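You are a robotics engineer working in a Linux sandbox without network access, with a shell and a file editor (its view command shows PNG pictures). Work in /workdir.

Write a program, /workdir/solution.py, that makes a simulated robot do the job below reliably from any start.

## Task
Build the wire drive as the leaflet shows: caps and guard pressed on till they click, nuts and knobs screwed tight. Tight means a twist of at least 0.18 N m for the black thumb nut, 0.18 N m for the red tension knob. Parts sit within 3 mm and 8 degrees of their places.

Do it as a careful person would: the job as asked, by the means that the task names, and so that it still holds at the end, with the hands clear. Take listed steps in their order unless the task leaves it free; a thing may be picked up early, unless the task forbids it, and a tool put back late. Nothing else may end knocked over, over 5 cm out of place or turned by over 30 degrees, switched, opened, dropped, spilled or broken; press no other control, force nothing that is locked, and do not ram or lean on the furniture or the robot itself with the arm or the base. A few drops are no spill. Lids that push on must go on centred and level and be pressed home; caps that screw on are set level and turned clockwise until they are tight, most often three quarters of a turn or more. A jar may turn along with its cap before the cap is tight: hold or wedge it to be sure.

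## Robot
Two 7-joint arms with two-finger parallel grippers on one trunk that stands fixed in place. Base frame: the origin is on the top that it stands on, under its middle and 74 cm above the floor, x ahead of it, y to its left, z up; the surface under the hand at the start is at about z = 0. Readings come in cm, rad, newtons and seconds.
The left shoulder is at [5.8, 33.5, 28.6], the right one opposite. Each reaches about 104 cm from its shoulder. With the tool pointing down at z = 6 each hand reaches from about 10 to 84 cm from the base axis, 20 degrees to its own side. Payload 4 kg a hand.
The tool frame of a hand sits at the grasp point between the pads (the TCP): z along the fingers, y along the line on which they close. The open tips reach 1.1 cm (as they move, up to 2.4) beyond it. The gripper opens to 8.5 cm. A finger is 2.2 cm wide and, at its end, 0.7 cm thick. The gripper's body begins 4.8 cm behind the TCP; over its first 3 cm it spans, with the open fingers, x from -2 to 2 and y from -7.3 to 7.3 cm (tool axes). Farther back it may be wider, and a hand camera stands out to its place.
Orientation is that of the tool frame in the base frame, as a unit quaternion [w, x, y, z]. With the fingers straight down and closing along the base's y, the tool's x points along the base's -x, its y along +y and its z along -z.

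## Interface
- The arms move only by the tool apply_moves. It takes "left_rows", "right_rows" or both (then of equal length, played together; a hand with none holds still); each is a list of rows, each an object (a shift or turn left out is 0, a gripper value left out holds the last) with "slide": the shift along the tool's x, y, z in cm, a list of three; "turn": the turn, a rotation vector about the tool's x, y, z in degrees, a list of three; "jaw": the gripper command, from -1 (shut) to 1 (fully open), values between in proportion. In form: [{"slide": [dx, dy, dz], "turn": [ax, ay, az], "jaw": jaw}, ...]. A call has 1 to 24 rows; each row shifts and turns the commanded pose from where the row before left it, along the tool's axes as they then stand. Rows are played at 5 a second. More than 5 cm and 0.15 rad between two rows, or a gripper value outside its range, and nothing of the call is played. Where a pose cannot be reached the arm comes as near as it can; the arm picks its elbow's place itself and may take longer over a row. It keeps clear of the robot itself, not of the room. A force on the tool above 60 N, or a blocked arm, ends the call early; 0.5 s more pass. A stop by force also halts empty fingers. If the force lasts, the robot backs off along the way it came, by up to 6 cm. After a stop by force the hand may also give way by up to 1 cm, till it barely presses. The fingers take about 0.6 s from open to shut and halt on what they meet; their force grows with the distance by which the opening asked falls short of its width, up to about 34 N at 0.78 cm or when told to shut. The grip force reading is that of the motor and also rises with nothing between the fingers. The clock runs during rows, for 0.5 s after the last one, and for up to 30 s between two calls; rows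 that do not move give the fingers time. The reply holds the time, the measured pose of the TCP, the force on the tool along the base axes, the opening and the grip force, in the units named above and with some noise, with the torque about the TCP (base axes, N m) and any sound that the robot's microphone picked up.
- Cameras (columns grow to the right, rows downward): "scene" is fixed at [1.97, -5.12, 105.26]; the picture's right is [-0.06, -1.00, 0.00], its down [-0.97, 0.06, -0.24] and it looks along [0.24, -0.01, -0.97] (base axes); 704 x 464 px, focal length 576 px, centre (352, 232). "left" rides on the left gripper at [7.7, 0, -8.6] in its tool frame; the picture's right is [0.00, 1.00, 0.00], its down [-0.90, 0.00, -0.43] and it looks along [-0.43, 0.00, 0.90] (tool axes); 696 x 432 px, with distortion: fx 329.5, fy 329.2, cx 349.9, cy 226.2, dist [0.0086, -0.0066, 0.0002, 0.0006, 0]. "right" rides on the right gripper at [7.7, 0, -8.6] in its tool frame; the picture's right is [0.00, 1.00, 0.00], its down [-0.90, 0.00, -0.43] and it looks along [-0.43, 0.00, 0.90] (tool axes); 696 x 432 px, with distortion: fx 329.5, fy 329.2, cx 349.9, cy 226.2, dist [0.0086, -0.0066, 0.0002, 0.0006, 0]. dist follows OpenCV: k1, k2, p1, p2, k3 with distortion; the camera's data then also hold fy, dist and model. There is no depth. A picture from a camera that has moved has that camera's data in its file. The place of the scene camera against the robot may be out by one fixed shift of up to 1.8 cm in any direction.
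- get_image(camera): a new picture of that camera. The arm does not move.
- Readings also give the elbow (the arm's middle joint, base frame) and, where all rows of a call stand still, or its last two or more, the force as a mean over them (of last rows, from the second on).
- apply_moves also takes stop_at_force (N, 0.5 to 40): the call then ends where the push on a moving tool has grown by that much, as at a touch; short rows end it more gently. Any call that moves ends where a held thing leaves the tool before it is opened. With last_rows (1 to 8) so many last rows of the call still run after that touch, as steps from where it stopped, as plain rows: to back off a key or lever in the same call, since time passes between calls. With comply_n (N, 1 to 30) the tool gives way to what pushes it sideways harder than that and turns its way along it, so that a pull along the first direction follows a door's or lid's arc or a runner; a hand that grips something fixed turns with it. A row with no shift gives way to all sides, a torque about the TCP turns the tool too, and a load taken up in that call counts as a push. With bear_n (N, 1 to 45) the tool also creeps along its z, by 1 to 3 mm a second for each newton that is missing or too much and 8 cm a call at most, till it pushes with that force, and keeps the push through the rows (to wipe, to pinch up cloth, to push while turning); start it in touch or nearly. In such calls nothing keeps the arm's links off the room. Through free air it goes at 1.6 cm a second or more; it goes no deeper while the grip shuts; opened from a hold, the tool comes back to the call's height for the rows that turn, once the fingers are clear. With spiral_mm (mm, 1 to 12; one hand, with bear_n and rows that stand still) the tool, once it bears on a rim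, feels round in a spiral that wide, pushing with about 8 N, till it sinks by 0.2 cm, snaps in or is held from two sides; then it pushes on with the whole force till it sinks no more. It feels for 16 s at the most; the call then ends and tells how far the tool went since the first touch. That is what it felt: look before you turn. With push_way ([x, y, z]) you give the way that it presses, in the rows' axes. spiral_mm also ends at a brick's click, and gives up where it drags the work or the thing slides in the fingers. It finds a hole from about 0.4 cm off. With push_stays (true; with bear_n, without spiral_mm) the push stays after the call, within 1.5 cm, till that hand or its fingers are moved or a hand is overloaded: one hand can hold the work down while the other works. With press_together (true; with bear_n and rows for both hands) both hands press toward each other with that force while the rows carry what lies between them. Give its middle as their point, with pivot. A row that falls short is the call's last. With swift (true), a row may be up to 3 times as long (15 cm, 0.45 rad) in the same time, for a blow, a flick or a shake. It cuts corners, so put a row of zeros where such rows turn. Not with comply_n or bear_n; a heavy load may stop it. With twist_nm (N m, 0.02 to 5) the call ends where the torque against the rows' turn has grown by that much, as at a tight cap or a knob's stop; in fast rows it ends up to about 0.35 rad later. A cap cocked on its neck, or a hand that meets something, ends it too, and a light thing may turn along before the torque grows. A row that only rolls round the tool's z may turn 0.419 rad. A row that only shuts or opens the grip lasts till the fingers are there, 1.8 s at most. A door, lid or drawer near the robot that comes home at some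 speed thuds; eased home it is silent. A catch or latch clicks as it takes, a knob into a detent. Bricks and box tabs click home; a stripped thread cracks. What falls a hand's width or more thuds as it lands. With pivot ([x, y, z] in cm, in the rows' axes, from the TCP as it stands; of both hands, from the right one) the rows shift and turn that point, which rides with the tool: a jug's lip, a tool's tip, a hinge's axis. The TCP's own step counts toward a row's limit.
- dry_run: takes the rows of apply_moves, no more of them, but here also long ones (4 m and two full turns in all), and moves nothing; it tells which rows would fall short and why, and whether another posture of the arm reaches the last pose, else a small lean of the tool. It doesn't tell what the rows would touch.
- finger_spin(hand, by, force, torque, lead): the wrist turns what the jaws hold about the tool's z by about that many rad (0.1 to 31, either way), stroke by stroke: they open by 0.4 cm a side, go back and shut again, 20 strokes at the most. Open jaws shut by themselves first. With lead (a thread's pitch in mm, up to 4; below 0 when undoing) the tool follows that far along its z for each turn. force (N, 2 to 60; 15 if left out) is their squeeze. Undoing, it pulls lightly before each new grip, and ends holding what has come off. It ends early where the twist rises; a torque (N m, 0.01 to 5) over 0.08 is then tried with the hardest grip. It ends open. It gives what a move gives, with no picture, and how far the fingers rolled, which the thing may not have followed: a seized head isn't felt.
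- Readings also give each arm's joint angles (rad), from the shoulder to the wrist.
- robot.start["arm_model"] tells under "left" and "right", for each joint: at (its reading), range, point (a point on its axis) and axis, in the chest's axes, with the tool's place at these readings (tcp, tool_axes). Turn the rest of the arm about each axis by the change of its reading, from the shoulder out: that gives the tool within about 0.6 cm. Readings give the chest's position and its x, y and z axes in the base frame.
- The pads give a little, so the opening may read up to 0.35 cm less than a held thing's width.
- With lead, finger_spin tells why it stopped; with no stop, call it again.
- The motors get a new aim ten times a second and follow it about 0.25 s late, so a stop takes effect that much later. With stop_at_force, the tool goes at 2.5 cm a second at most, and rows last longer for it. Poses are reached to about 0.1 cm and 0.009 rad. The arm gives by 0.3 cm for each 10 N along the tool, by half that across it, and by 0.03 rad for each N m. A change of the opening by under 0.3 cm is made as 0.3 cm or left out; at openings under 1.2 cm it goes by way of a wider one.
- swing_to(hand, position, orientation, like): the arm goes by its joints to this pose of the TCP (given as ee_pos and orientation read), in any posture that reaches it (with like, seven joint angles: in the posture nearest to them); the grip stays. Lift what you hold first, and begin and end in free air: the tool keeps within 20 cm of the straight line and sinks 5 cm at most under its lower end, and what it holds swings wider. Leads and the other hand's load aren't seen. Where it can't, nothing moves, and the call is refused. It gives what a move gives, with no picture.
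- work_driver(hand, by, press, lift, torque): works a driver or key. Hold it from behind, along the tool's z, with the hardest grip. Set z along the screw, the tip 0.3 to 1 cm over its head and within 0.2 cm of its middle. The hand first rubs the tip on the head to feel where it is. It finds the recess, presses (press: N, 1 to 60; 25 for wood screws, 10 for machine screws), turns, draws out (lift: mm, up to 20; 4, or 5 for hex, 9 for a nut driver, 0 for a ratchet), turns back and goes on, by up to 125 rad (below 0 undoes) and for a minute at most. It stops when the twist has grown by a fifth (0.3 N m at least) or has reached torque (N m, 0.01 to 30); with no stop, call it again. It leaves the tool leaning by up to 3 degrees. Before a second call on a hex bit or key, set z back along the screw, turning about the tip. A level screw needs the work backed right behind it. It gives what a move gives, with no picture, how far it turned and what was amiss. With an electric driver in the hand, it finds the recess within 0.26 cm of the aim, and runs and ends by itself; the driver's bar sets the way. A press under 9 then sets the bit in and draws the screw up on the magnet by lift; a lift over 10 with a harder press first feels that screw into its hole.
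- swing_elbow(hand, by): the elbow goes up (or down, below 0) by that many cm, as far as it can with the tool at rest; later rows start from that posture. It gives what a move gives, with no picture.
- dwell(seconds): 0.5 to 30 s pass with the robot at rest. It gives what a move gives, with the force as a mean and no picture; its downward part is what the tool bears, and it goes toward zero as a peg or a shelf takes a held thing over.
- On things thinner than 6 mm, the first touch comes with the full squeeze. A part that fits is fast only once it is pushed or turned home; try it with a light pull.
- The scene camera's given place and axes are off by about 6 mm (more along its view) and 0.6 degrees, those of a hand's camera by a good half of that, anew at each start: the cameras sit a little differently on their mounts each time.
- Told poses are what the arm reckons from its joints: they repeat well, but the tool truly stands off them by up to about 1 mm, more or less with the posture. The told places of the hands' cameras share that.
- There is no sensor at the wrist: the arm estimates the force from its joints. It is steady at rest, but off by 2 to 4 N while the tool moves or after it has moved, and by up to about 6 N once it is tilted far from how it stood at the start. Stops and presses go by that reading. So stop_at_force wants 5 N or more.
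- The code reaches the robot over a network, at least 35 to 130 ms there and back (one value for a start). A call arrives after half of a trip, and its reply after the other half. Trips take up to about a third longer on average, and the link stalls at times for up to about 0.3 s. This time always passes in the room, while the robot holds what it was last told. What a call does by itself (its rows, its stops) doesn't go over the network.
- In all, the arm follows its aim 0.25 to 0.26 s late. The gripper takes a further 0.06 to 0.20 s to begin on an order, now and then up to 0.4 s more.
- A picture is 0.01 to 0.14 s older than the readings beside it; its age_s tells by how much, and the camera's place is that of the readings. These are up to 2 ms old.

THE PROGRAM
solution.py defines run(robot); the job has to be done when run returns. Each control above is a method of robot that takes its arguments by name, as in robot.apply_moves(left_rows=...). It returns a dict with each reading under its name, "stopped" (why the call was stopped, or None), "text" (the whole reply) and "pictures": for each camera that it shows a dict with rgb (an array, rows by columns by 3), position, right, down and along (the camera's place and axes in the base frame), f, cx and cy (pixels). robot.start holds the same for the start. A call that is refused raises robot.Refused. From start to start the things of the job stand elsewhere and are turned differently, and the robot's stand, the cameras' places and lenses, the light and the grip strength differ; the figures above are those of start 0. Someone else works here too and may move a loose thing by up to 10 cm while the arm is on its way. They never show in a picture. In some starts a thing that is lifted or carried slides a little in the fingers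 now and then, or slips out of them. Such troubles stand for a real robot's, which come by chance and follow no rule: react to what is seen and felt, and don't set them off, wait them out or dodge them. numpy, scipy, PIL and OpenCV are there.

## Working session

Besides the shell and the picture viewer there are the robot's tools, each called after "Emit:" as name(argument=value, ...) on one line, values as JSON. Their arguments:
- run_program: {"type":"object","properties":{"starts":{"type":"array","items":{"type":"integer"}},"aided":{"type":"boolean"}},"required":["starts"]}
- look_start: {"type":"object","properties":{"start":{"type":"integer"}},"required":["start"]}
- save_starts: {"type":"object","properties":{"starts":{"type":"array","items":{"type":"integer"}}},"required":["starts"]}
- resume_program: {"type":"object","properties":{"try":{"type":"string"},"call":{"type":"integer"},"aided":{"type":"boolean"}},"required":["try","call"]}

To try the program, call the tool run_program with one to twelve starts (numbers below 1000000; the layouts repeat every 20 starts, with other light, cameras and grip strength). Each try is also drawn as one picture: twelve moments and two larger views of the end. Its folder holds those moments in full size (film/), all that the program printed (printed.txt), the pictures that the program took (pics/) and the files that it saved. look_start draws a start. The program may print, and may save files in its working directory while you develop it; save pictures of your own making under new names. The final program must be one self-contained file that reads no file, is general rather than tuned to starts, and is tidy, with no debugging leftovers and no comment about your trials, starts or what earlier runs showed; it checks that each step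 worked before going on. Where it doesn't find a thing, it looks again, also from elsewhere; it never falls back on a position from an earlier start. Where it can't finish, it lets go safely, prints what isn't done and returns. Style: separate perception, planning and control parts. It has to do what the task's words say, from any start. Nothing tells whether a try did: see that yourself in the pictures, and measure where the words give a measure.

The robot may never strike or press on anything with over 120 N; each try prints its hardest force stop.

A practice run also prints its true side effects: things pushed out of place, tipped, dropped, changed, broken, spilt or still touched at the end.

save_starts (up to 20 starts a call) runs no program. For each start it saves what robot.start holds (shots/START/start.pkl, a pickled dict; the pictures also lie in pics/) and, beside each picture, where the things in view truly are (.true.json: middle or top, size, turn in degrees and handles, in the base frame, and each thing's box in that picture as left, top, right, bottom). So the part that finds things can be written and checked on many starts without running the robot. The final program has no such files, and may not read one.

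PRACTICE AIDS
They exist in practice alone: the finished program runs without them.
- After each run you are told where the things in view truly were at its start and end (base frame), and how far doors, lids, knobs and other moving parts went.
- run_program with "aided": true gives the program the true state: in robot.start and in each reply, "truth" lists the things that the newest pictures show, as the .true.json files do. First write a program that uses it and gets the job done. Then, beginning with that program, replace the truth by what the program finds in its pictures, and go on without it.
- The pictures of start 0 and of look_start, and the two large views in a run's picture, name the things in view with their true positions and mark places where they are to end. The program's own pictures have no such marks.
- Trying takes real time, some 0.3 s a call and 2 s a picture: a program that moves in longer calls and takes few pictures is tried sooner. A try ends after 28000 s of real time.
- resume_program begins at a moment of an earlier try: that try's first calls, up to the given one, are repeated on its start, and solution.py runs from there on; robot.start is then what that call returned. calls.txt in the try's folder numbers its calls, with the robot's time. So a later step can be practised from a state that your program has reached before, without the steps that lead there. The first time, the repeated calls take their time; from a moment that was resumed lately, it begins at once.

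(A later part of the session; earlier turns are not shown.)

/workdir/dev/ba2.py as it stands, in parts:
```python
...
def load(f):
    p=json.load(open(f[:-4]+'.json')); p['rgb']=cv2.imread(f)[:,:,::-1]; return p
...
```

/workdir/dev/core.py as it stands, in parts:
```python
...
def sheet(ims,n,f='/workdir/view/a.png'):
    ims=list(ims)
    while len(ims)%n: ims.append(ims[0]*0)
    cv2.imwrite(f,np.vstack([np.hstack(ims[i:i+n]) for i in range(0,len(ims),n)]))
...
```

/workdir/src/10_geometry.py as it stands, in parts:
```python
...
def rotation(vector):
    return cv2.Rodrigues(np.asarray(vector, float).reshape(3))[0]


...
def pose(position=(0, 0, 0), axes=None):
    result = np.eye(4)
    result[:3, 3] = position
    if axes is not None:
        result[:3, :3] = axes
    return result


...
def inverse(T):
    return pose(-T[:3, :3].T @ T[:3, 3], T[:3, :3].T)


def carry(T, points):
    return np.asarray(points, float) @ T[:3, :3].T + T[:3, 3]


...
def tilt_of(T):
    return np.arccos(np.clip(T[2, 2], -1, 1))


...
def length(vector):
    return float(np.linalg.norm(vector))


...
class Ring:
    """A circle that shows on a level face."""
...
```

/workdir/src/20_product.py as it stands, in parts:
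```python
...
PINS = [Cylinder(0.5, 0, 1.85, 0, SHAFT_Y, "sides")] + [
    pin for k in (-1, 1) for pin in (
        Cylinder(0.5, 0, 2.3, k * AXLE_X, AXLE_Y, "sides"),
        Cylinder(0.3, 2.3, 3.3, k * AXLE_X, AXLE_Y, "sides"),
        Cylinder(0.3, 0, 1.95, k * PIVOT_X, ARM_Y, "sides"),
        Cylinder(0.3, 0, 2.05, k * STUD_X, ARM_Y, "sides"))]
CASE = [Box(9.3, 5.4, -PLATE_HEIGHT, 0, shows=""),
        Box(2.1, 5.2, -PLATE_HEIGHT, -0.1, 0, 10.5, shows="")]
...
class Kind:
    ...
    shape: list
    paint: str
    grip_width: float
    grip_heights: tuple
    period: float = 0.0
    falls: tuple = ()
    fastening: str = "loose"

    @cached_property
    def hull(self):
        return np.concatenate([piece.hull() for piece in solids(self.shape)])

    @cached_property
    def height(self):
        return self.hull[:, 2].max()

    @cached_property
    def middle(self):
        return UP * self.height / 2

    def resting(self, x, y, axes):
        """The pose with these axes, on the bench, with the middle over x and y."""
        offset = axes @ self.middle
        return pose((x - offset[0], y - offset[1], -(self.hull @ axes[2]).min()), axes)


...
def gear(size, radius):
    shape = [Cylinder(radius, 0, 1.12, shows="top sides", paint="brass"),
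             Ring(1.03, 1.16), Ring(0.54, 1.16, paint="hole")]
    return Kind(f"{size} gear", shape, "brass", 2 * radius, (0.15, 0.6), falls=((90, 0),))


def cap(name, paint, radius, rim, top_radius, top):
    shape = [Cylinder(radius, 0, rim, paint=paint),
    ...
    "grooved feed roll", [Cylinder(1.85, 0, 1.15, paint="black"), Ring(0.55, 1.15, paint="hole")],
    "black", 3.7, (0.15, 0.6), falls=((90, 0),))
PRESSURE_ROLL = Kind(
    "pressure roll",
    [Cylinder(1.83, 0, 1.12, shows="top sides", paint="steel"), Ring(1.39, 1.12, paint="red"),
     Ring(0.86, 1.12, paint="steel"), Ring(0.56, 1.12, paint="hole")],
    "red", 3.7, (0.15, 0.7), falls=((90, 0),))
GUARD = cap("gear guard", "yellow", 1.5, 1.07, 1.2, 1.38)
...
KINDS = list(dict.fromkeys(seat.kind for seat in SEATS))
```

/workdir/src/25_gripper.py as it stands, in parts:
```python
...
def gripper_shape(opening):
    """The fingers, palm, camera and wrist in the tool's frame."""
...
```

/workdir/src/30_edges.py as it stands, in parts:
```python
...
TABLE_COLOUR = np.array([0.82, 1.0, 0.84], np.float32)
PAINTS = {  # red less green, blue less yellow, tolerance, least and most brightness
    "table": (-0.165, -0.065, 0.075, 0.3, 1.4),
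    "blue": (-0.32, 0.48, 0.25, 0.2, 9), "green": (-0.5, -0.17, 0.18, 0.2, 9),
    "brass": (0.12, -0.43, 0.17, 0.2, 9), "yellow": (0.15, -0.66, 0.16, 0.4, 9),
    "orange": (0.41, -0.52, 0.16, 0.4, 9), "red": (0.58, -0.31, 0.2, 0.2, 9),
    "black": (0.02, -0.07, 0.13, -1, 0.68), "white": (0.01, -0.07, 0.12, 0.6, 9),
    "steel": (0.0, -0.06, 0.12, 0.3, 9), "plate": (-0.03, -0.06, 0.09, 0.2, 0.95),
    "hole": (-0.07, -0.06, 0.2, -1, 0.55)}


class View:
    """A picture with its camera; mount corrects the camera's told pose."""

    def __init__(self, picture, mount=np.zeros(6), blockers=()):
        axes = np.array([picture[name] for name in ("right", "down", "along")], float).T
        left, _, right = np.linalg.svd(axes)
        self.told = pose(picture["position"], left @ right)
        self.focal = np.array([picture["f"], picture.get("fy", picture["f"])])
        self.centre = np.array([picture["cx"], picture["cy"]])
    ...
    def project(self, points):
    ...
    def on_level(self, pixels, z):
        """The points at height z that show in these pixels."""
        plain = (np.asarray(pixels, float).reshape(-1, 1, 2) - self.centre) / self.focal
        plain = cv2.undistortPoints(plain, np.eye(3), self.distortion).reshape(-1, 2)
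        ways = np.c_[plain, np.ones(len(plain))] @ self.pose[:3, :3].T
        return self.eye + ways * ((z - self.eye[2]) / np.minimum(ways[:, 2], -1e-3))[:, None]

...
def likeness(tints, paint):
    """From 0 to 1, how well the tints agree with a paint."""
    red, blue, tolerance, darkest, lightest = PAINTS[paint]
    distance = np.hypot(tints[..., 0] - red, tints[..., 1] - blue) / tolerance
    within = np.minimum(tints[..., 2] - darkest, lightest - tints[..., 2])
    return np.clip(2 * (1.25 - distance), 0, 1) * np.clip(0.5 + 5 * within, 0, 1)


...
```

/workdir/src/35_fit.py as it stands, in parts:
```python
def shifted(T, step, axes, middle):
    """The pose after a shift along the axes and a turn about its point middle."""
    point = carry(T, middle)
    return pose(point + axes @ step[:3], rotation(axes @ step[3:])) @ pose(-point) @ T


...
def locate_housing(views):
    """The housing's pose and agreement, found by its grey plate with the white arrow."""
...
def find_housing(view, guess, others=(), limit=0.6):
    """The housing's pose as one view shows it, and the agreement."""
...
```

View /workdir/view/a.png

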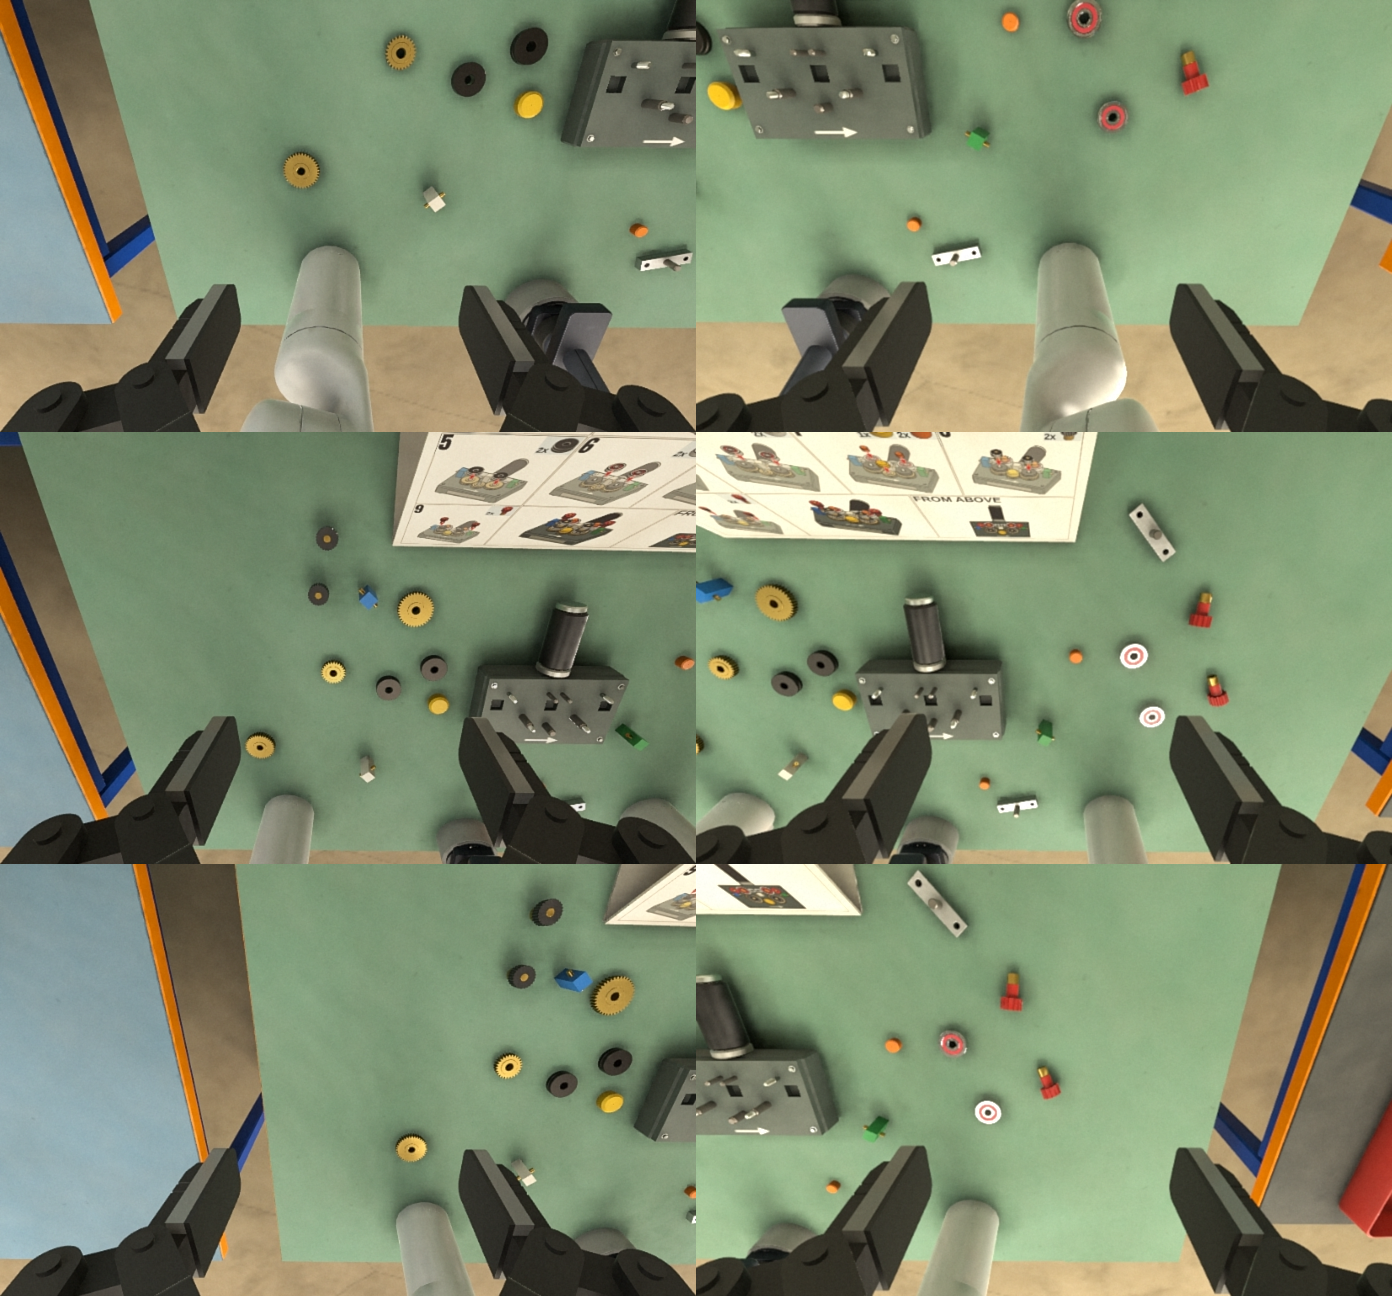

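```bash
cd /workdir && cat > src/40_detect.py <<'E'

@dataclass(eq=False)
class Sighting:
    kind: Kind
    pose: np.ndarray
    score: float = 1.0

    @property
    def middle(self):
        return carry(self.pose, self.kind.middle)

    @property
    def body(self):
        return self.kind.shape, self.pose


def fill_hull(canvas, pixels, value):
    hull = cv2.convexHull(np.int32(np.round(np.clip(pixels, -3000, 3000) * 8)))
    cv2.fillConvexPoly(canvas, hull, value, shift=3)


def covered(view, bodies, margin):
    """The pixels that the bodies take up, each grown by a margin in cm."""
    canvas = np.zeros(view.image.shape[:2], np.uint8)
    for shape, T in bodies:
        for piece in solids(shape):
            points = piece.hull()
            points = carry(T, points + margin * np.sign(points - points.mean(0)))
            if ((points - view.eye) @ view.pose[:3, 2]).min() > 0.5:
                fill_hull(canvas, view.project(points), 1)
    return canvas


class Blob:
    """A thing that stands out from the bench in a view, at a millimetre to the pixel."""
    SIZE = 110
    CODES = {paint: code for code, paint in enumerate(PAINTS, 2)}

    def __init__(self, view, pixel, mask, blind):
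        self.view, self.pixel = view, np.asarray(pixel, float)
        depth = (view.on_level(pixel, 1.0)[0] - view.eye) @ view.pose[:3, 2]
        self.zoom = 10 * depth / view.focal[0]
        warp = np.c_[self.zoom * np.eye(2), self.SIZE / 2 - self.zoom * self.pixel]
        size = (self.SIZE, self.SIZE)
        self.mask = cv2.warpAffine(np.float32(mask), warp, size) > 0.5
        self.open = cv2.warpAffine(blind, warp, size, borderValue=1) == 0
        tints = cv2.warpAffine(view.tints, warp, size)
        self.likeness = {paint: likeness(tints, paint) for paint in PAINTS}
        self.rim = max(1.0, 1.1 * self.zoom)

    def has(self, paint):
        return self.likeness[paint][self.mask].mean() > 0.15

    def draw(self, kind, T):
        """A picture of paint codes; 1 marks steel flanks, which mirror the bench."""
        canvas = np.zeros((self.SIZE, self.SIZE), np.uint8)
        eye = carry(inverse(T), self.view.eye)
        layers = sorted(kind.solids, key=lambda layer: -length(layer[1].mean(0) - eye))
        for piece, points in layers + [ring for ring in kind.rings if eye[2] > ring[0].z]:
            points = carry(T, points)
            pixels = (self.view.project(points) - self.pixel) * self.zoom + self.SIZE / 2
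            if piece.paint == "steel" and not isinstance(piece, Ring):
                fill_hull(canvas, pixels, 1)
                pixels = pixels[points[:, 2] >= points[:, 2].mean()]
            fill_hull(canvas, pixels, self.CODES[piece.paint])
        return canvas

    def score(self, kind, T):
        """From 0 to 1, how well the part's outline and paints agree with the blob."""
        canvas = self.draw(kind, T)
        drawn = canvas > 0
        if (self.open & drawn).sum() < 0.75 * drawn.sum():
            return 0.0
        excess = depth_within(~drawn)[self.mask]
        lack = depth_within(drawn)[(canvas > 1) & self.open & ~self.mask]
        wrong = np.clip(np.r_[excess, lack] / self.rim - 0.5, 0, 1).sum() / drawn.sum()
        total = weight = 1e-6
        for paint in {piece.paint for piece in kind.shape if piece.paint}:
            core = self.open & (depth_within(canvas == self.CODES[paint]) > self.rim)
            if core.any():
                total += np.sqrt(core.sum()) * self.likeness[paint][core].mean()
                weight += np.sqrt(core.sum())
        return float(np.exp(-2.5 * wrong) * total / weight)

    def centred(self, kind, axes):
        """The resting pose with these axes whose outline is centred on the blob."""
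        x, y, _ = self.view.on_level(self.pixel, kind.middle[2])[0]
        moments = cv2.moments(np.uint8(self.draw(kind, kind.resting(x, y, axes)) > 0))
        off = np.array([moments["m10"], moments["m01"]]) / max(moments["m00"], 1) - self.SIZE / 2
        drawn, wanted = self.view.on_level([self.pixel + off / self.zoom, self.pixel], 1.5)
        dx, dy, _ = wanted - drawn
        return kind.resting(x + dx, y + dy, axes)

    def match(self, kind, tilt, side):
        """The likeliest sighting of a kind that rests with this tilt toward this side."""
        lean = rotation((0, np.radians(tilt), 0)) @ rotation((0, 0, np.radians(side)))
        period = 2 * np.pi if tilt % 180 else kind.period
        poses = [self.centred(kind, rotation((0, 0, yaw)) @ lean)
                 for yaw in np.arange(0, period + 0.01, 0.26)]
        T = max(poses, key=lambda T: self.score(kind, T))
        score = self.score(kind, T)
        ways = np.diag([1, 1, 0, 0, 0, 0.6])[[0, 1, 5] if period else [0, 1]]
        for size in (0.2, 0.1, 0.05) if score > 0.2 else ():
            for way in np.r_[ways, -ways]:
                other = shifted(T, size * way, np.eye(3), kind.middle)
                if (better := self.score(kind, other)) > score:
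                    T, score = other, better
        return Sighting(kind, T, score)

    def identify(self, kinds):
        """The likeliest sighting; a part is taken to stand unless it clearly does not."""
        kinds = [kind for kind in kinds if any(self.has(piece.paint) for piece, _ in kind.solids)]
        sightings = [self.match(kind, 0, 0) for kind in kinds]
        if all(sighting.score < 0.75 for sighting in sightings):
            for kind in kinds:
                for tilt, side in kind.falls:
                    sightings.append(self.match(kind, tilt, side))
                    sightings[-1].score *= 0.9
        return max(sightings, key=lambda sighting: sighting.score, default=None)


def depth_within(mask):
    return cv2.distanceTransform(np.uint8(mask), cv2.DIST_L2, 3)


def find_parts(view, bodies, kinds=KINDS, near=None):
    """The loose parts that a view shows on the bench, apart from the known bodies."""
    blind = covered(view, view.blockers, 0.45) | covered(view, bodies, 0.3)
    bare = likeness(view.tints, "table") > 0.5
    mask = cv2.morphologyEx(np.uint8(~bare & (blind == 0)), cv2.MORPH_OPEN, np.ones((2, 2)))
    outlines, _ = cv2.findContours(mask, cv2.RETR_LIST, cv2.CHAIN_APPROX_NONE)
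    sightings = []
    for outline in outlines:
        moments = cv2.moments(outline)
        if cv2.contourArea(outline, oriented=True) > -20:
            continue
        pixel = np.array([moments["m10"], moments["m01"]]) / moments["m00"]
        point = view.on_level(pixel, 1.0)[0]
        area = moments["m00"] * ((point - view.eye) @ view.pose[:3, 2] / view.focal[0]) ** 2
        if (not 1.2 < area < 30 or length(point - view.eye) > 75
                or near is not None and length(point[:2] - near[0][:2]) > near[1]):
            continue
        filled = cv2.drawContours(np.zeros_like(mask), [outline], 0, 1, cv2.FILLED)
        around = cv2.dilate(filled, np.ones((7, 7))) > filled
        if bare[around].mean() > 0.6:
            sightings.append(Blob(view, pixel, filled, blind).identify(kinds))
    return [sighting for sighting in sightings if sighting and sighting.score > 0.35]
E
python3 - <<'E'
import re
s=open('src/20_product.py').read()
s=s.replace('''    @cached_property
    def hull(self):
        return np.concatenate([piece.hull() for piece in solids(self.shape)])
''','''    @cached_property
    def solids(self):
        return [(piece, piece.hull()) for piece in solids(self.shape)]

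    @cached_property
    def rings(self):
        return [(piece, piece.hull()) for piece in self.shape
                if isinstance(piece, Ring) and piece.paint]

    @cached_property
    def hull(self):
        return np.concatenate([points for _, points in self.solids])
''')
s=s.replace(', (0.15, 0.6), falls=((90, 0),))\n\n\ndef cap',', (0.15, 0.6))\n\n\ndef cap')
s=s.replace('"black", 3.7, (0.15, 0.6), falls=((90, 0),))','"black", 3.7, (0.15, 0.6))').replace('"red", 3.7, (0.15, 0.7), falls=((90, 0),))','"red", 3.7, (0.15, 0.7))')
open('src/20_product.py','w').write(s)
E
cat > dev/v9.py <<'E'
exec(open('/workdir/dev/core.py').read())
import time,collections
for s in map(int,sys.argv[1:] or range(4)):
    log=pickle.load(open(f'runs/006_start{s}/log.pkl','rb'))
    V=[View(e[2],blockers=[(gripper_shape(e[4]),e[3])]) for e in log[:6]]
    H,a=locate_housing(V[2:4]); H[2,3]=4.4; t=time.time(); groups=[]
    for i,v in enumerate(V):
        Hv,a=find_housing(v,H,limit=1.2)
        for g in find_parts(v,[(CASE+PINS,Hv if a>.6 else H)]):
            for G in groups:
                if length(G[0][1].middle-g.middle)<2.5: G.append((i,g)); break
            else: groups.append([(i,g)])
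    print('start',s,len(groups),round(time.time()-t,1))
    sc=collections.defaultdict(list)
    for G in groups:
        m=np.mean([g.middle for _,g in G],0)
        nm=lambda g:g.kind.name+('*' if tilt_of(g.pose)>.5 else '')
        names={nm(g) for _,g in G}
        if len(names)>1 or len(G)<2 or max(g.score for _,g in G)<.7: print(' ',np.round(m,1),' '.join(f"v{i}:{g.score:.2f} {nm(g)}" for i,g in G))
        else: sc[names.pop()]+=[g.score for _,g in G]
    print('  ',' | '.join(f"{k[:9]} {min(v):.2f}-{max(v):.2f}({len(v)})" for k,v in sorted(sc.items())))
E
python3 dev/v9.py
```

```text
start 0 20 6.9
  [18.6 13.2  0.6] v0:0.89 grooved feed roll v1:0.71 grooved feed roll v2:0.46 pressure roll v4:0.79 grooved feed roll
  [21.1  4.9  0.6] v0:0.69 large gear v1:0.68 large gear v4:0.69 large gear v5:0.65 large gear
  [ 17.5 -28.6   0.6] v1:0.50 pressure roll
  [ 22.3 -37.7   0.7] v1:0.57 gear guard v5:0.50 gear guard
  [ 24.8 -50.7   0.6] v1:0.42 axle cap v5:0.38 axle cap
  [ 35.2 -45.5   0.6] v1:0.44 axle cap v3:0.41 axle cap v5:0.39 axle cap*
  [44.4 19.   0.6] v2:0.55 small gear v3:0.61 small gear v4:0.62 small gear
  [ 45.  -19.5   1.1] v2:0.53 red tension knob* v3:0.52 red tension knob* v5:0.46 red tension knob*
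  [48.  28.4  0.6] v2:0.62 large gear v4:0.66 large gear
  [57.9 14.7  2. ] v2:0.76 white wire guide
  [ 43.1 -32.3   1.1] v3:0.44 red tension knob* v5:0.44 red tension knob*
  [57.8 12.   1.1] v4:0.77 pressure arm*
   black thu 0.54-0.79(8) | blue wire 0.62-0.70(3) | green wir 0.72-0.72(2) | grooved f 0.73-0.91(4) | pressure  0.76-0.87(5) | pressure  0.37-0.76(2)
start 1 19 7.4
  [  8.2 -17.    1.2] v0:0.76 pressure arm v1:0.49 pressure arm* v3:0.90 pressure arm*
  [ 13.4 -11.2   0.6] v0:0.48 axle cap v1:0.40 axle cap
  [30.2  8.4  0.7] v0:0.67 gear guard v1:0.80 gear guard v2:0.47 small gear v3:0.66 gear guard v4:0.67 gear guard
  [32.8 16.1  0.6] v0:0.83 grooved feed roll v2:0.54 pressure roll v3:0.70 grooved feed roll v4:0.78 grooved feed roll
  [35.5 24.2  0.6] v0:0.58 small gear v2:0.54 small gear v3:0.65 small gear v4:0.58 small gear
  [36.2  9.8  0.6] v0:0.78 grooved feed roll v2:0.48 pressure roll v3:0.74 grooved feed roll v4:0.84 grooved feed roll
  [ 28.3 -38.1   0.6] v1:0.73 pressure roll
  [ 33.  -46.5   1.1] v1:0.53 red tension knob* v3:0.56 red tension knob* v5:0.53 red tension knob*
  [ 37.8 -26.    0.6] v1:0.36 axle cap v2:0.41 axle cap v3:0.36 axle cap v5:0.38 axle cap
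  [45.1 13.2  0.6] v2:0.62 large gear v3:0.69 large gear v4:0.68 large gear
  [47.  19.6  2. ] v2:0.62 blue wire guide v3:0.73 blue wire guide v4:0.67 blue wire guide*
  [ 44.9 -42.2   1.1] v3:0.51 red tension knob* v5:0.51 red tension knob*
   black thu 0.77-0.86(4) | green wir 0.55-0.74(4) | large gea 0.65-0.71(3) | pressure  0.87-0.95(2) | pressure  0.75-0.75(2) | white wir 0.76-0.86(2)
start 2 18 5.8
  [13.1 -1.6  0.6] v0:0.56 small gear v1:0.55 small gear
  [ 20.6 -14.5   1.3] v0:0.85 pressure arm* v1:0.91 pressure arm v2:0.54 white wire guide* v3:0.81 pressure arm v5:0.59 pressure arm*
  [23.4 23.7  0.6] v0:0.54 large gear v2:0.61 large gear v3:0.65 large gear
  [ 26.2 -28.7   1.1] v1:0.48 red tension knob* v2:0.52 red tension knob* v3:0.50 red tension knob*
  [ 31.8 -25.    0.6] v1:0.42 axle cap v2:0.39 axle cap v3:0.40 axle cap v5:0.43 axle cap
  [ 36.2 -12.7   0.6] v1:0.54 axle cap v2:0.42 axle cap v3:0.44 axle cap v5:0.46 axle cap
  [41.5 38.8  2. ] v2:0.60 blue wire guide* v4:0.64 blue wire guide
  [ 46.  -17.3   1.1] v2:0.56 red tension knob* v3:0.47 red tension knob* v5:0.57 red tension knob*
  [ 48.3 -24.4   0.7] v3:0.58 gear guard v5:0.65 gear guard
   black thu 0.66-0.89(5) | green wir 0.70-0.76(3) | grooved f 0.82-0.95(5) | pressure  0.89-0.93(2) | pressure  0.45-0.83(4) | white wir 0.73-0.80(2)
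start 3 19 7.4
  [12.7  5.   0.6] v0:0.81 grooved feed roll v1:0.70 grooved feed roll v2:0.53 pressure roll
  [16.7 34.3  2. ] v0:0.55 blue wire guide v2:0.63 blue wire guide* v4:0.57 blue wire guide
  [25.4 36.8  1.7] v0:0.76 white wire guide v2:0.74 pressure arm* v4:0.82 white wire guide
  [27.3 25.1  0.8] v0:0.88 grooved feed roll v2:0.53 grooved feed roll v3:0.57 grooved feed roll v4:0.42 white wire guide*
  [36.4 14.7  1.6] v0:0.71 black thumb nut v2:0.51 white wire guide* v3:0.64 black thumb nut v4:0.72 black thumb nut
  [ 12.5 -19.4   0.6] v1:0.59 gear guard v3:0.45 small gear
  [ 14.8 -29.7   0.6] v1:0.46 pressure roll
  [21.5 -5.9  0.9] v1:0.80 pressure roll v5:0.41 white wire guide*
  [ 31.6 -24.5   1.1] v1:0.47 red tension knob* v2:0.50 red tension knob* v3:0.49 red tension knob* v5:0.52 red tension knob*
  [ 34.5 -19.2   0.6] v1:0.39 axle cap v5:0.39 axle cap
  [ 35.  -40.    1.1] v1:0.52 red tension knob* v3:0.50 red tension knob* v5:0.38 red tension knob*
  [ 44.3 -21.9   1.4] v2:0.62 pressure arm* v3:0.83 pressure arm v5:0.86 pressure arm
  [44.1 13.8  0.6] v2:0.54 large gear v3:0.70 large gear v4:0.67 large gear
  [51.6  0.2  0.6] v2:0.41 axle cap v3:0.43 axle cap
  [57.1 24.8  0.6] v2:0.48 small gear v4:0.62 small gear
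   black thu 0.78-0.82(2) | green wir 0.47-0.75(4) | large gea 0.62-0.71(4) | pressure  0.82-0.89(2)
```

```bash
cd /workdir && cat > dev/v11.py <<'E'
exec(open('/workdir/dev/core.py').read())
blobs=[]
_id=Blob.identify
def ident(self,kinds):
    r=_id(self,kinds); blobs.append((self,r)); return r
Blob.identify=ident
ims=[]
for s,i in ((1,2),(1,3),(3,2)):
    log=pickle.load(open(f'runs/006_start{s}/log.pkl','rb'))
    V=[View(e[2],blockers=[(gripper_shape(e[4]),e[3])]) for e in log[:6]]
    H,a=locate_housing(V[2:4]); H[2,3]=4.4
    find_parts(V[i],[(CASE+PINS,H)])
for b,r in blobs[:40]:
    warp = np.c_[b.zoom * np.eye(2), b.SIZE / 2 - b.zoom * b.pixel]
    im=np.clip(cv2.warpAffine(b.view.image,warp,(110,110)),0,255).astype(np.uint8)[15:95,15:95,::-1]
    im=cv2.resize(im,None,fx=2,fy=2,interpolation=cv2.INTER_NEAREST); a=im.copy()
    for m,c in ((b.mask,(255,0,255)),)+(((b.draw(r.kind,r.pose)>0,(255,255,0)),) if r else ()):
        m=cv2.resize(np.uint8(m[15:95,15:95]),None,fx=2,fy=2,interpolation=cv2.INTER_NEAREST)
        cv2.drawContours(a,cv2.findContours(m,cv2.RETR_EXTERNAL,1)[0],-1,c,1)
    if r:
        cv2.putText(a,f'{r.kind.name[:12]} {r.score:.2f}',(2,12),0,.42,(0,0,0))
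        t=cv2.warpAffine(b.view.tints,warp,(110,110))[depth_within(b.mask)>2.5]
        if len(t): cv2.putText(a,'%.2f %.2f %.2f'%tuple(np.median(t,0)),(2,152),0,.42,(0,0,0))
    ims.append(a)
sheet(ims,8)
E
python3 dev/v11.py
```

```text
(no output)
```

View /workdir/view/a.png

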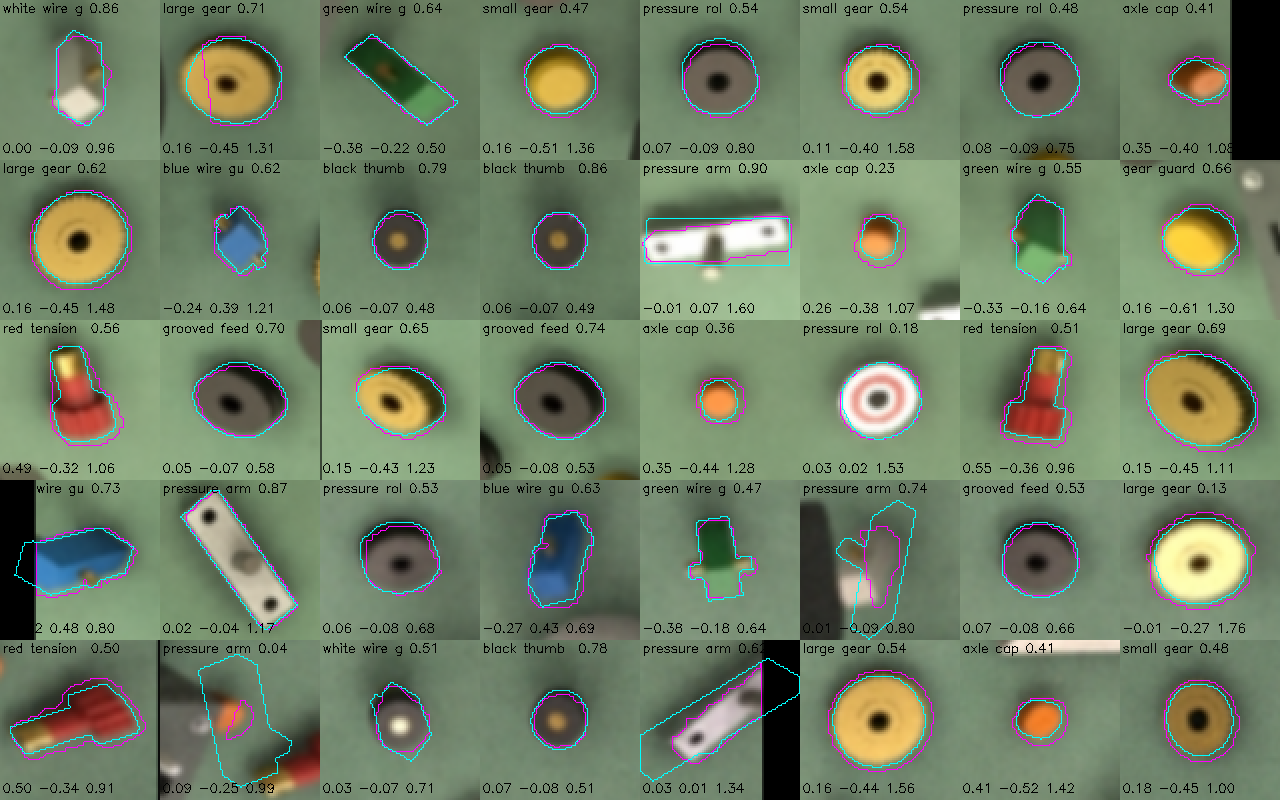

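```bash
cd /workdir && python3 - <<'E'
s=open('src/30_edges.py').read()
a=s.index('PAINTS = {'); b=s.index('class View:')
s=s[:a]+'''PAINTS = {
    # red less green, blue less yellow, tolerance, share that glare leaves, brightness range
    "table": (-0.165, -0.065, 0.075, 1.0, 0.3, 1.4),
    "blue": (-0.32, 0.48, 0.2, 0.6, 0.2, 9), "green": (-0.5, -0.17, 0.15, 0.6, 0.15, 9),
    "brass": (0.13, -0.45, 0.16, 0.45, 0.15, 9), "yellow": (0.15, -0.66, 0.15, 0.7, 0.3, 9),
    "orange": (0.41, -0.52, 0.15, 0.65, 0.3, 9), "red": (0.58, -0.33, 0.16, 0.65, 0.2, 9),
    "seal": (0.58, -0.31, 0.13, 0.28, 0.3, 9), "black": (0.04, -0.07, 0.13, 1.0, -1, 0.95),
    "white": (0.01, -0.07, 0.12, 0.0, 0.6, 9), "steel": (0.02, -0.07, 0.13, 0.0, 0.3, 9),
    "plate": (-0.03, -0.06, 0.09, 1.0, 0.2, 0.95), "hole": (0.0, -0.15, 0.3, 0.0, -1, 0.65)}


'''+s[b:]
a=s.index('    red, blue, tolerance, darkest'); b=s.index('    within = np.minimum')
s=s[:a]+'''    red, blue, tolerance, faded, darkest, lightest = PAINTS[paint]
    share = np.clip((tints[..., 0] * red + tints[..., 1] * blue) / (red ** 2 + blue ** 2), faded, 1)
    distance = np.hypot(tints[..., 0] - share * red, tints[..., 1] - share * blue) / tolerance
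'''+s[b:]
open('src/30_edges.py','w').write(s)
s=open('src/20_product.py').read()
s=s.replace('Ring(1.39, 1.12, paint="red")','Ring(1.39, 1.12, paint="seal")')
open('src/20_product.py','w').write(s)
s=open('src/40_detect.py').read()
a=s.index('        drawn = canvas > 0'); b=s.index('    def centred')
s=s[:a]+'''        drawn, painted = canvas > 0, canvas > 1
        if (self.open & painted).sum() < 0.75 * painted.sum() + 1:
            return 0.0
        excess = depth_within(~drawn)[self.mask]
        lack = (depth_within(drawn) * np.where(painted, 1, 0.25))[self.open & ~self.mask & drawn]
        wrong = np.clip(np.r_[excess, lack] / self.rim - 0.5, 0, 1).sum() / self.mask.sum()
        score = np.exp(-2.5 * wrong)
        for paint in {piece.paint for piece in kind.shape if piece.paint}:
            core = self.open & (depth_within(canvas == self.CODES[paint]) > self.rim)
            weight = 0.9 if paint == kind.paint else 0.55 * min(1, core.sum() / 12)
            score *= 1 - weight * (1 - self.likeness[paint][core].sum() / max(core.sum(), 1))
        return float(score)

'''+s[b:]
s=s.replace('''    mask = cv2.morphologyEx(np.uint8(~bare & (blind == 0)), cv2.MORPH_OPEN, np.ones((2, 2)))
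''','''    contrast = np.linalg.norm(view.tints[..., :2] - np.float32(PAINTS["table"][:2]), axis=2)
    fringe = contrast < 0.35 * cv2.dilate(contrast, np.ones((3, 3)))
    mask = np.uint8(~bare & ~fringe & (blind == 0))
''')
s=s.replace('''        kinds = [kind for kind in kinds if any(self.has(piece.paint) for piece, _ in kind.solids)]
''','''        kinds = [kind for kind in kinds if self.likeness[kind.paint][self.mask].mean() > 0.12]
''').replace('''    def has(self, paint):
        return self.likeness[paint][self.mask].mean() > 0.15

''','')
s=s.replace("cv2.dilate(filled, np.ones((7, 7))) > filled","cv2.dilate(filled, np.ones((9, 9))) > cv2.dilate(filled, np.ones((3, 3)))")
open('src/40_detect.py','w').write(s)
s=open('src/20_product.py').read()
s=s.replace('"red", 3.7, (0.15, 0.7))','"seal", 3.7, (0.15, 0.7))')
open('src/20_product.py','w').write(s)
E
python3 dev/v9.py; python3 dev/v11.py
```

```text
start 0 22 3.9
  [18.8 13.4  0.6] v0:0.89 grooved feed roll v1:0.85 small gear v2:0.97 pressure roll v4:0.91 pressure roll
  [21.4  4.7  0.8] v0:0.45 large gear v1:0.40 large gear v4:0.42 large gear v5:0.44 gear guard*
  [37.5 25.9  0.6] v0:0.91 grooved feed roll v2:0.97 pressure roll v3:0.96 pressure roll v4:0.88 pressure roll
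  [ 22.6 -37.4   1. ] v1:0.75 gear guard v3:0.66 gear guard* v5:0.77 gear guard
  [ 34.3 -33.4   1.4] v1:0.86 pressure arm v3:0.80 pressure arm* v5:0.82 pressure arm
  [ 9.  32.8  0.9] v2:0.52 pressure arm*
  [48.1 28.6  0.6] v2:0.54 large gear v4:0.63 large gear
  [50.5 11.8  2. ] v2:0.72 blue wire guide v3:0.71 blue wire guide v4:0.74 blue wire guide*
  [57.9 14.8  2. ] v2:0.90 white wire guide
  [  8.5 -33.    1.1] v3:0.79 pressure arm*
  [ 43.2 -32.3   1.1] v3:0.63 red tension knob* v5:0.58 red tension knob*
  [57.8 11.6  0.9] v4:0.43 pressure arm*
   axle cap 0.67-0.77(5) | black thu 0.56-0.83(8) | gear guar 0.63-0.73(3) | green wir 0.77-0.80(2) | pressure  0.88-0.89(2) | pressure  0.56-0.88(6) | red tensi 0.63-0.73(3)
start 1 21 3.7
  [21.7 36.2  0.6] v0:0.53 large gear v2:0.45 gear guard v4:0.41 large gear
  [32.9 16.2  0.6] v0:0.87 small gear v2:1.00 pressure roll v3:0.79 pressure roll v4:0.99 pressure roll
  [36.3  9.9  0.6] v0:0.84 small gear v2:0.99 pressure roll v3:0.84 pressure roll v4:0.87 small gear
  [ 25.8 -21.5   2. ] v1:0.76 green wire guide v2:0.66 green wire guide v3:0.77 green wire guide* v5:0.78 green wire guide
  [ 8.6 32.8  0.9] v2:0.82 pressure arm*
  [45.1 13.3  0.6] v2:0.43 large gear v3:0.40 large gear v4:0.41 large gear
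  [  8.2 -33.1   0.9] v3:0.73 pressure arm*
   axle cap 0.64-0.83(7) | black thu 0.68-0.89(4) | blue wire 0.73-0.78(3) | gear guar 0.61-0.90(9) | pressure  0.90-0.97(2) | pressure  0.61-0.87(3) | pressure  0.67-0.90(5) | red tensi 0.67-0.75(5) | white wir 0.92-0.94(2)
start 2 20 3.6
  [ 20.1 -14.5   1.2] v0:0.59 white wire guide* v1:0.93 pressure arm v3:0.77 pressure arm* v5:0.45 pressure arm*
  [20.5  6.8  1.1] v0:0.54 gear guard v4:0.41 gear guard*
  [22.9 40.   0.6] v0:0.93 grooved feed roll v4:0.98 pressure roll
  [23.5 23.8  0.6] v0:0.43 large gear v2:0.38 large gear v3:0.39 large gear
  [38.6 44.8  2. ] v0:0.66 green wire guide v2:0.75 green wire guide* v4:0.71 green wire guide*
  [ 8.1 33.5  0.9] v2:0.52 pressure arm*
  [41.6 38.8  2. ] v2:0.75 blue wire guide* v4:0.80 blue wire guide
  [41.3 23.8  0.6] v2:0.97 pressure roll v3:0.95 pressure roll v4:0.85 small gear
   axle cap 0.70-0.81(8) | black thu 0.58-0.89(5) | gear guar 0.66-0.84(4) | pressure  0.86-0.95(2) | pressure  0.51-0.81(6) | red tensi 0.69-0.74(6) | white wir 0.90-0.91(2)
start 3 21 4.4
  [16.7 34.5  2. ] v0:0.62 blue wire guide* v2:0.77 blue wire guide* v4:0.75 blue wire guide
  [25.7 16.6  2. ] v0:0.72 green wire guide v2:0.90 green wire guide v3:0.68 green wire guide* v4:0.77 green wire guide
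  [25.4 36.7  1.8] v0:0.89 white wire guide v2:0.77 white wire guide* v4:0.90 white wire guide
  [27.4 25.1  0.6] v0:0.87 grooved feed roll v2:0.99 pressure roll v3:0.90 pressure roll v4:0.68 small gear
  [28.2  9.1  0.6] v0:0.39 large gear v1:0.41 large gear v3:0.41 large gear v4:0.40 large gear
  [ 31.7 -24.4   1.1] v1:0.70 red tension knob* v2:0.69 red tension knob* v3:0.70 red tension knob* v5:0.68 red tension knob*
  [ 35.  -39.9   1.1] v1:0.63 red tension knob* v3:0.65 red tension knob* v5:0.57 red tension knob*
  [ 9.6 32.5  1.1] v2:0.80 pressure arm*
  [44.2 13.9  0.6] v2:0.35 large gear v3:0.41 large gear v4:0.40 large gear
  [  9.1 -32.8   1.1] v3:0.64 pressure arm*
  [ 44.8 -22.5   1.3] v3:0.77 pressure arm* v5:0.89 pressure arm
   axle cap 0.66-0.71(5) | black thu 0.58-0.89(6) | gear guar 0.52-0.85(4) | pressure  0.84-0.89(2) | pressure  0.56-0.99(9)
```

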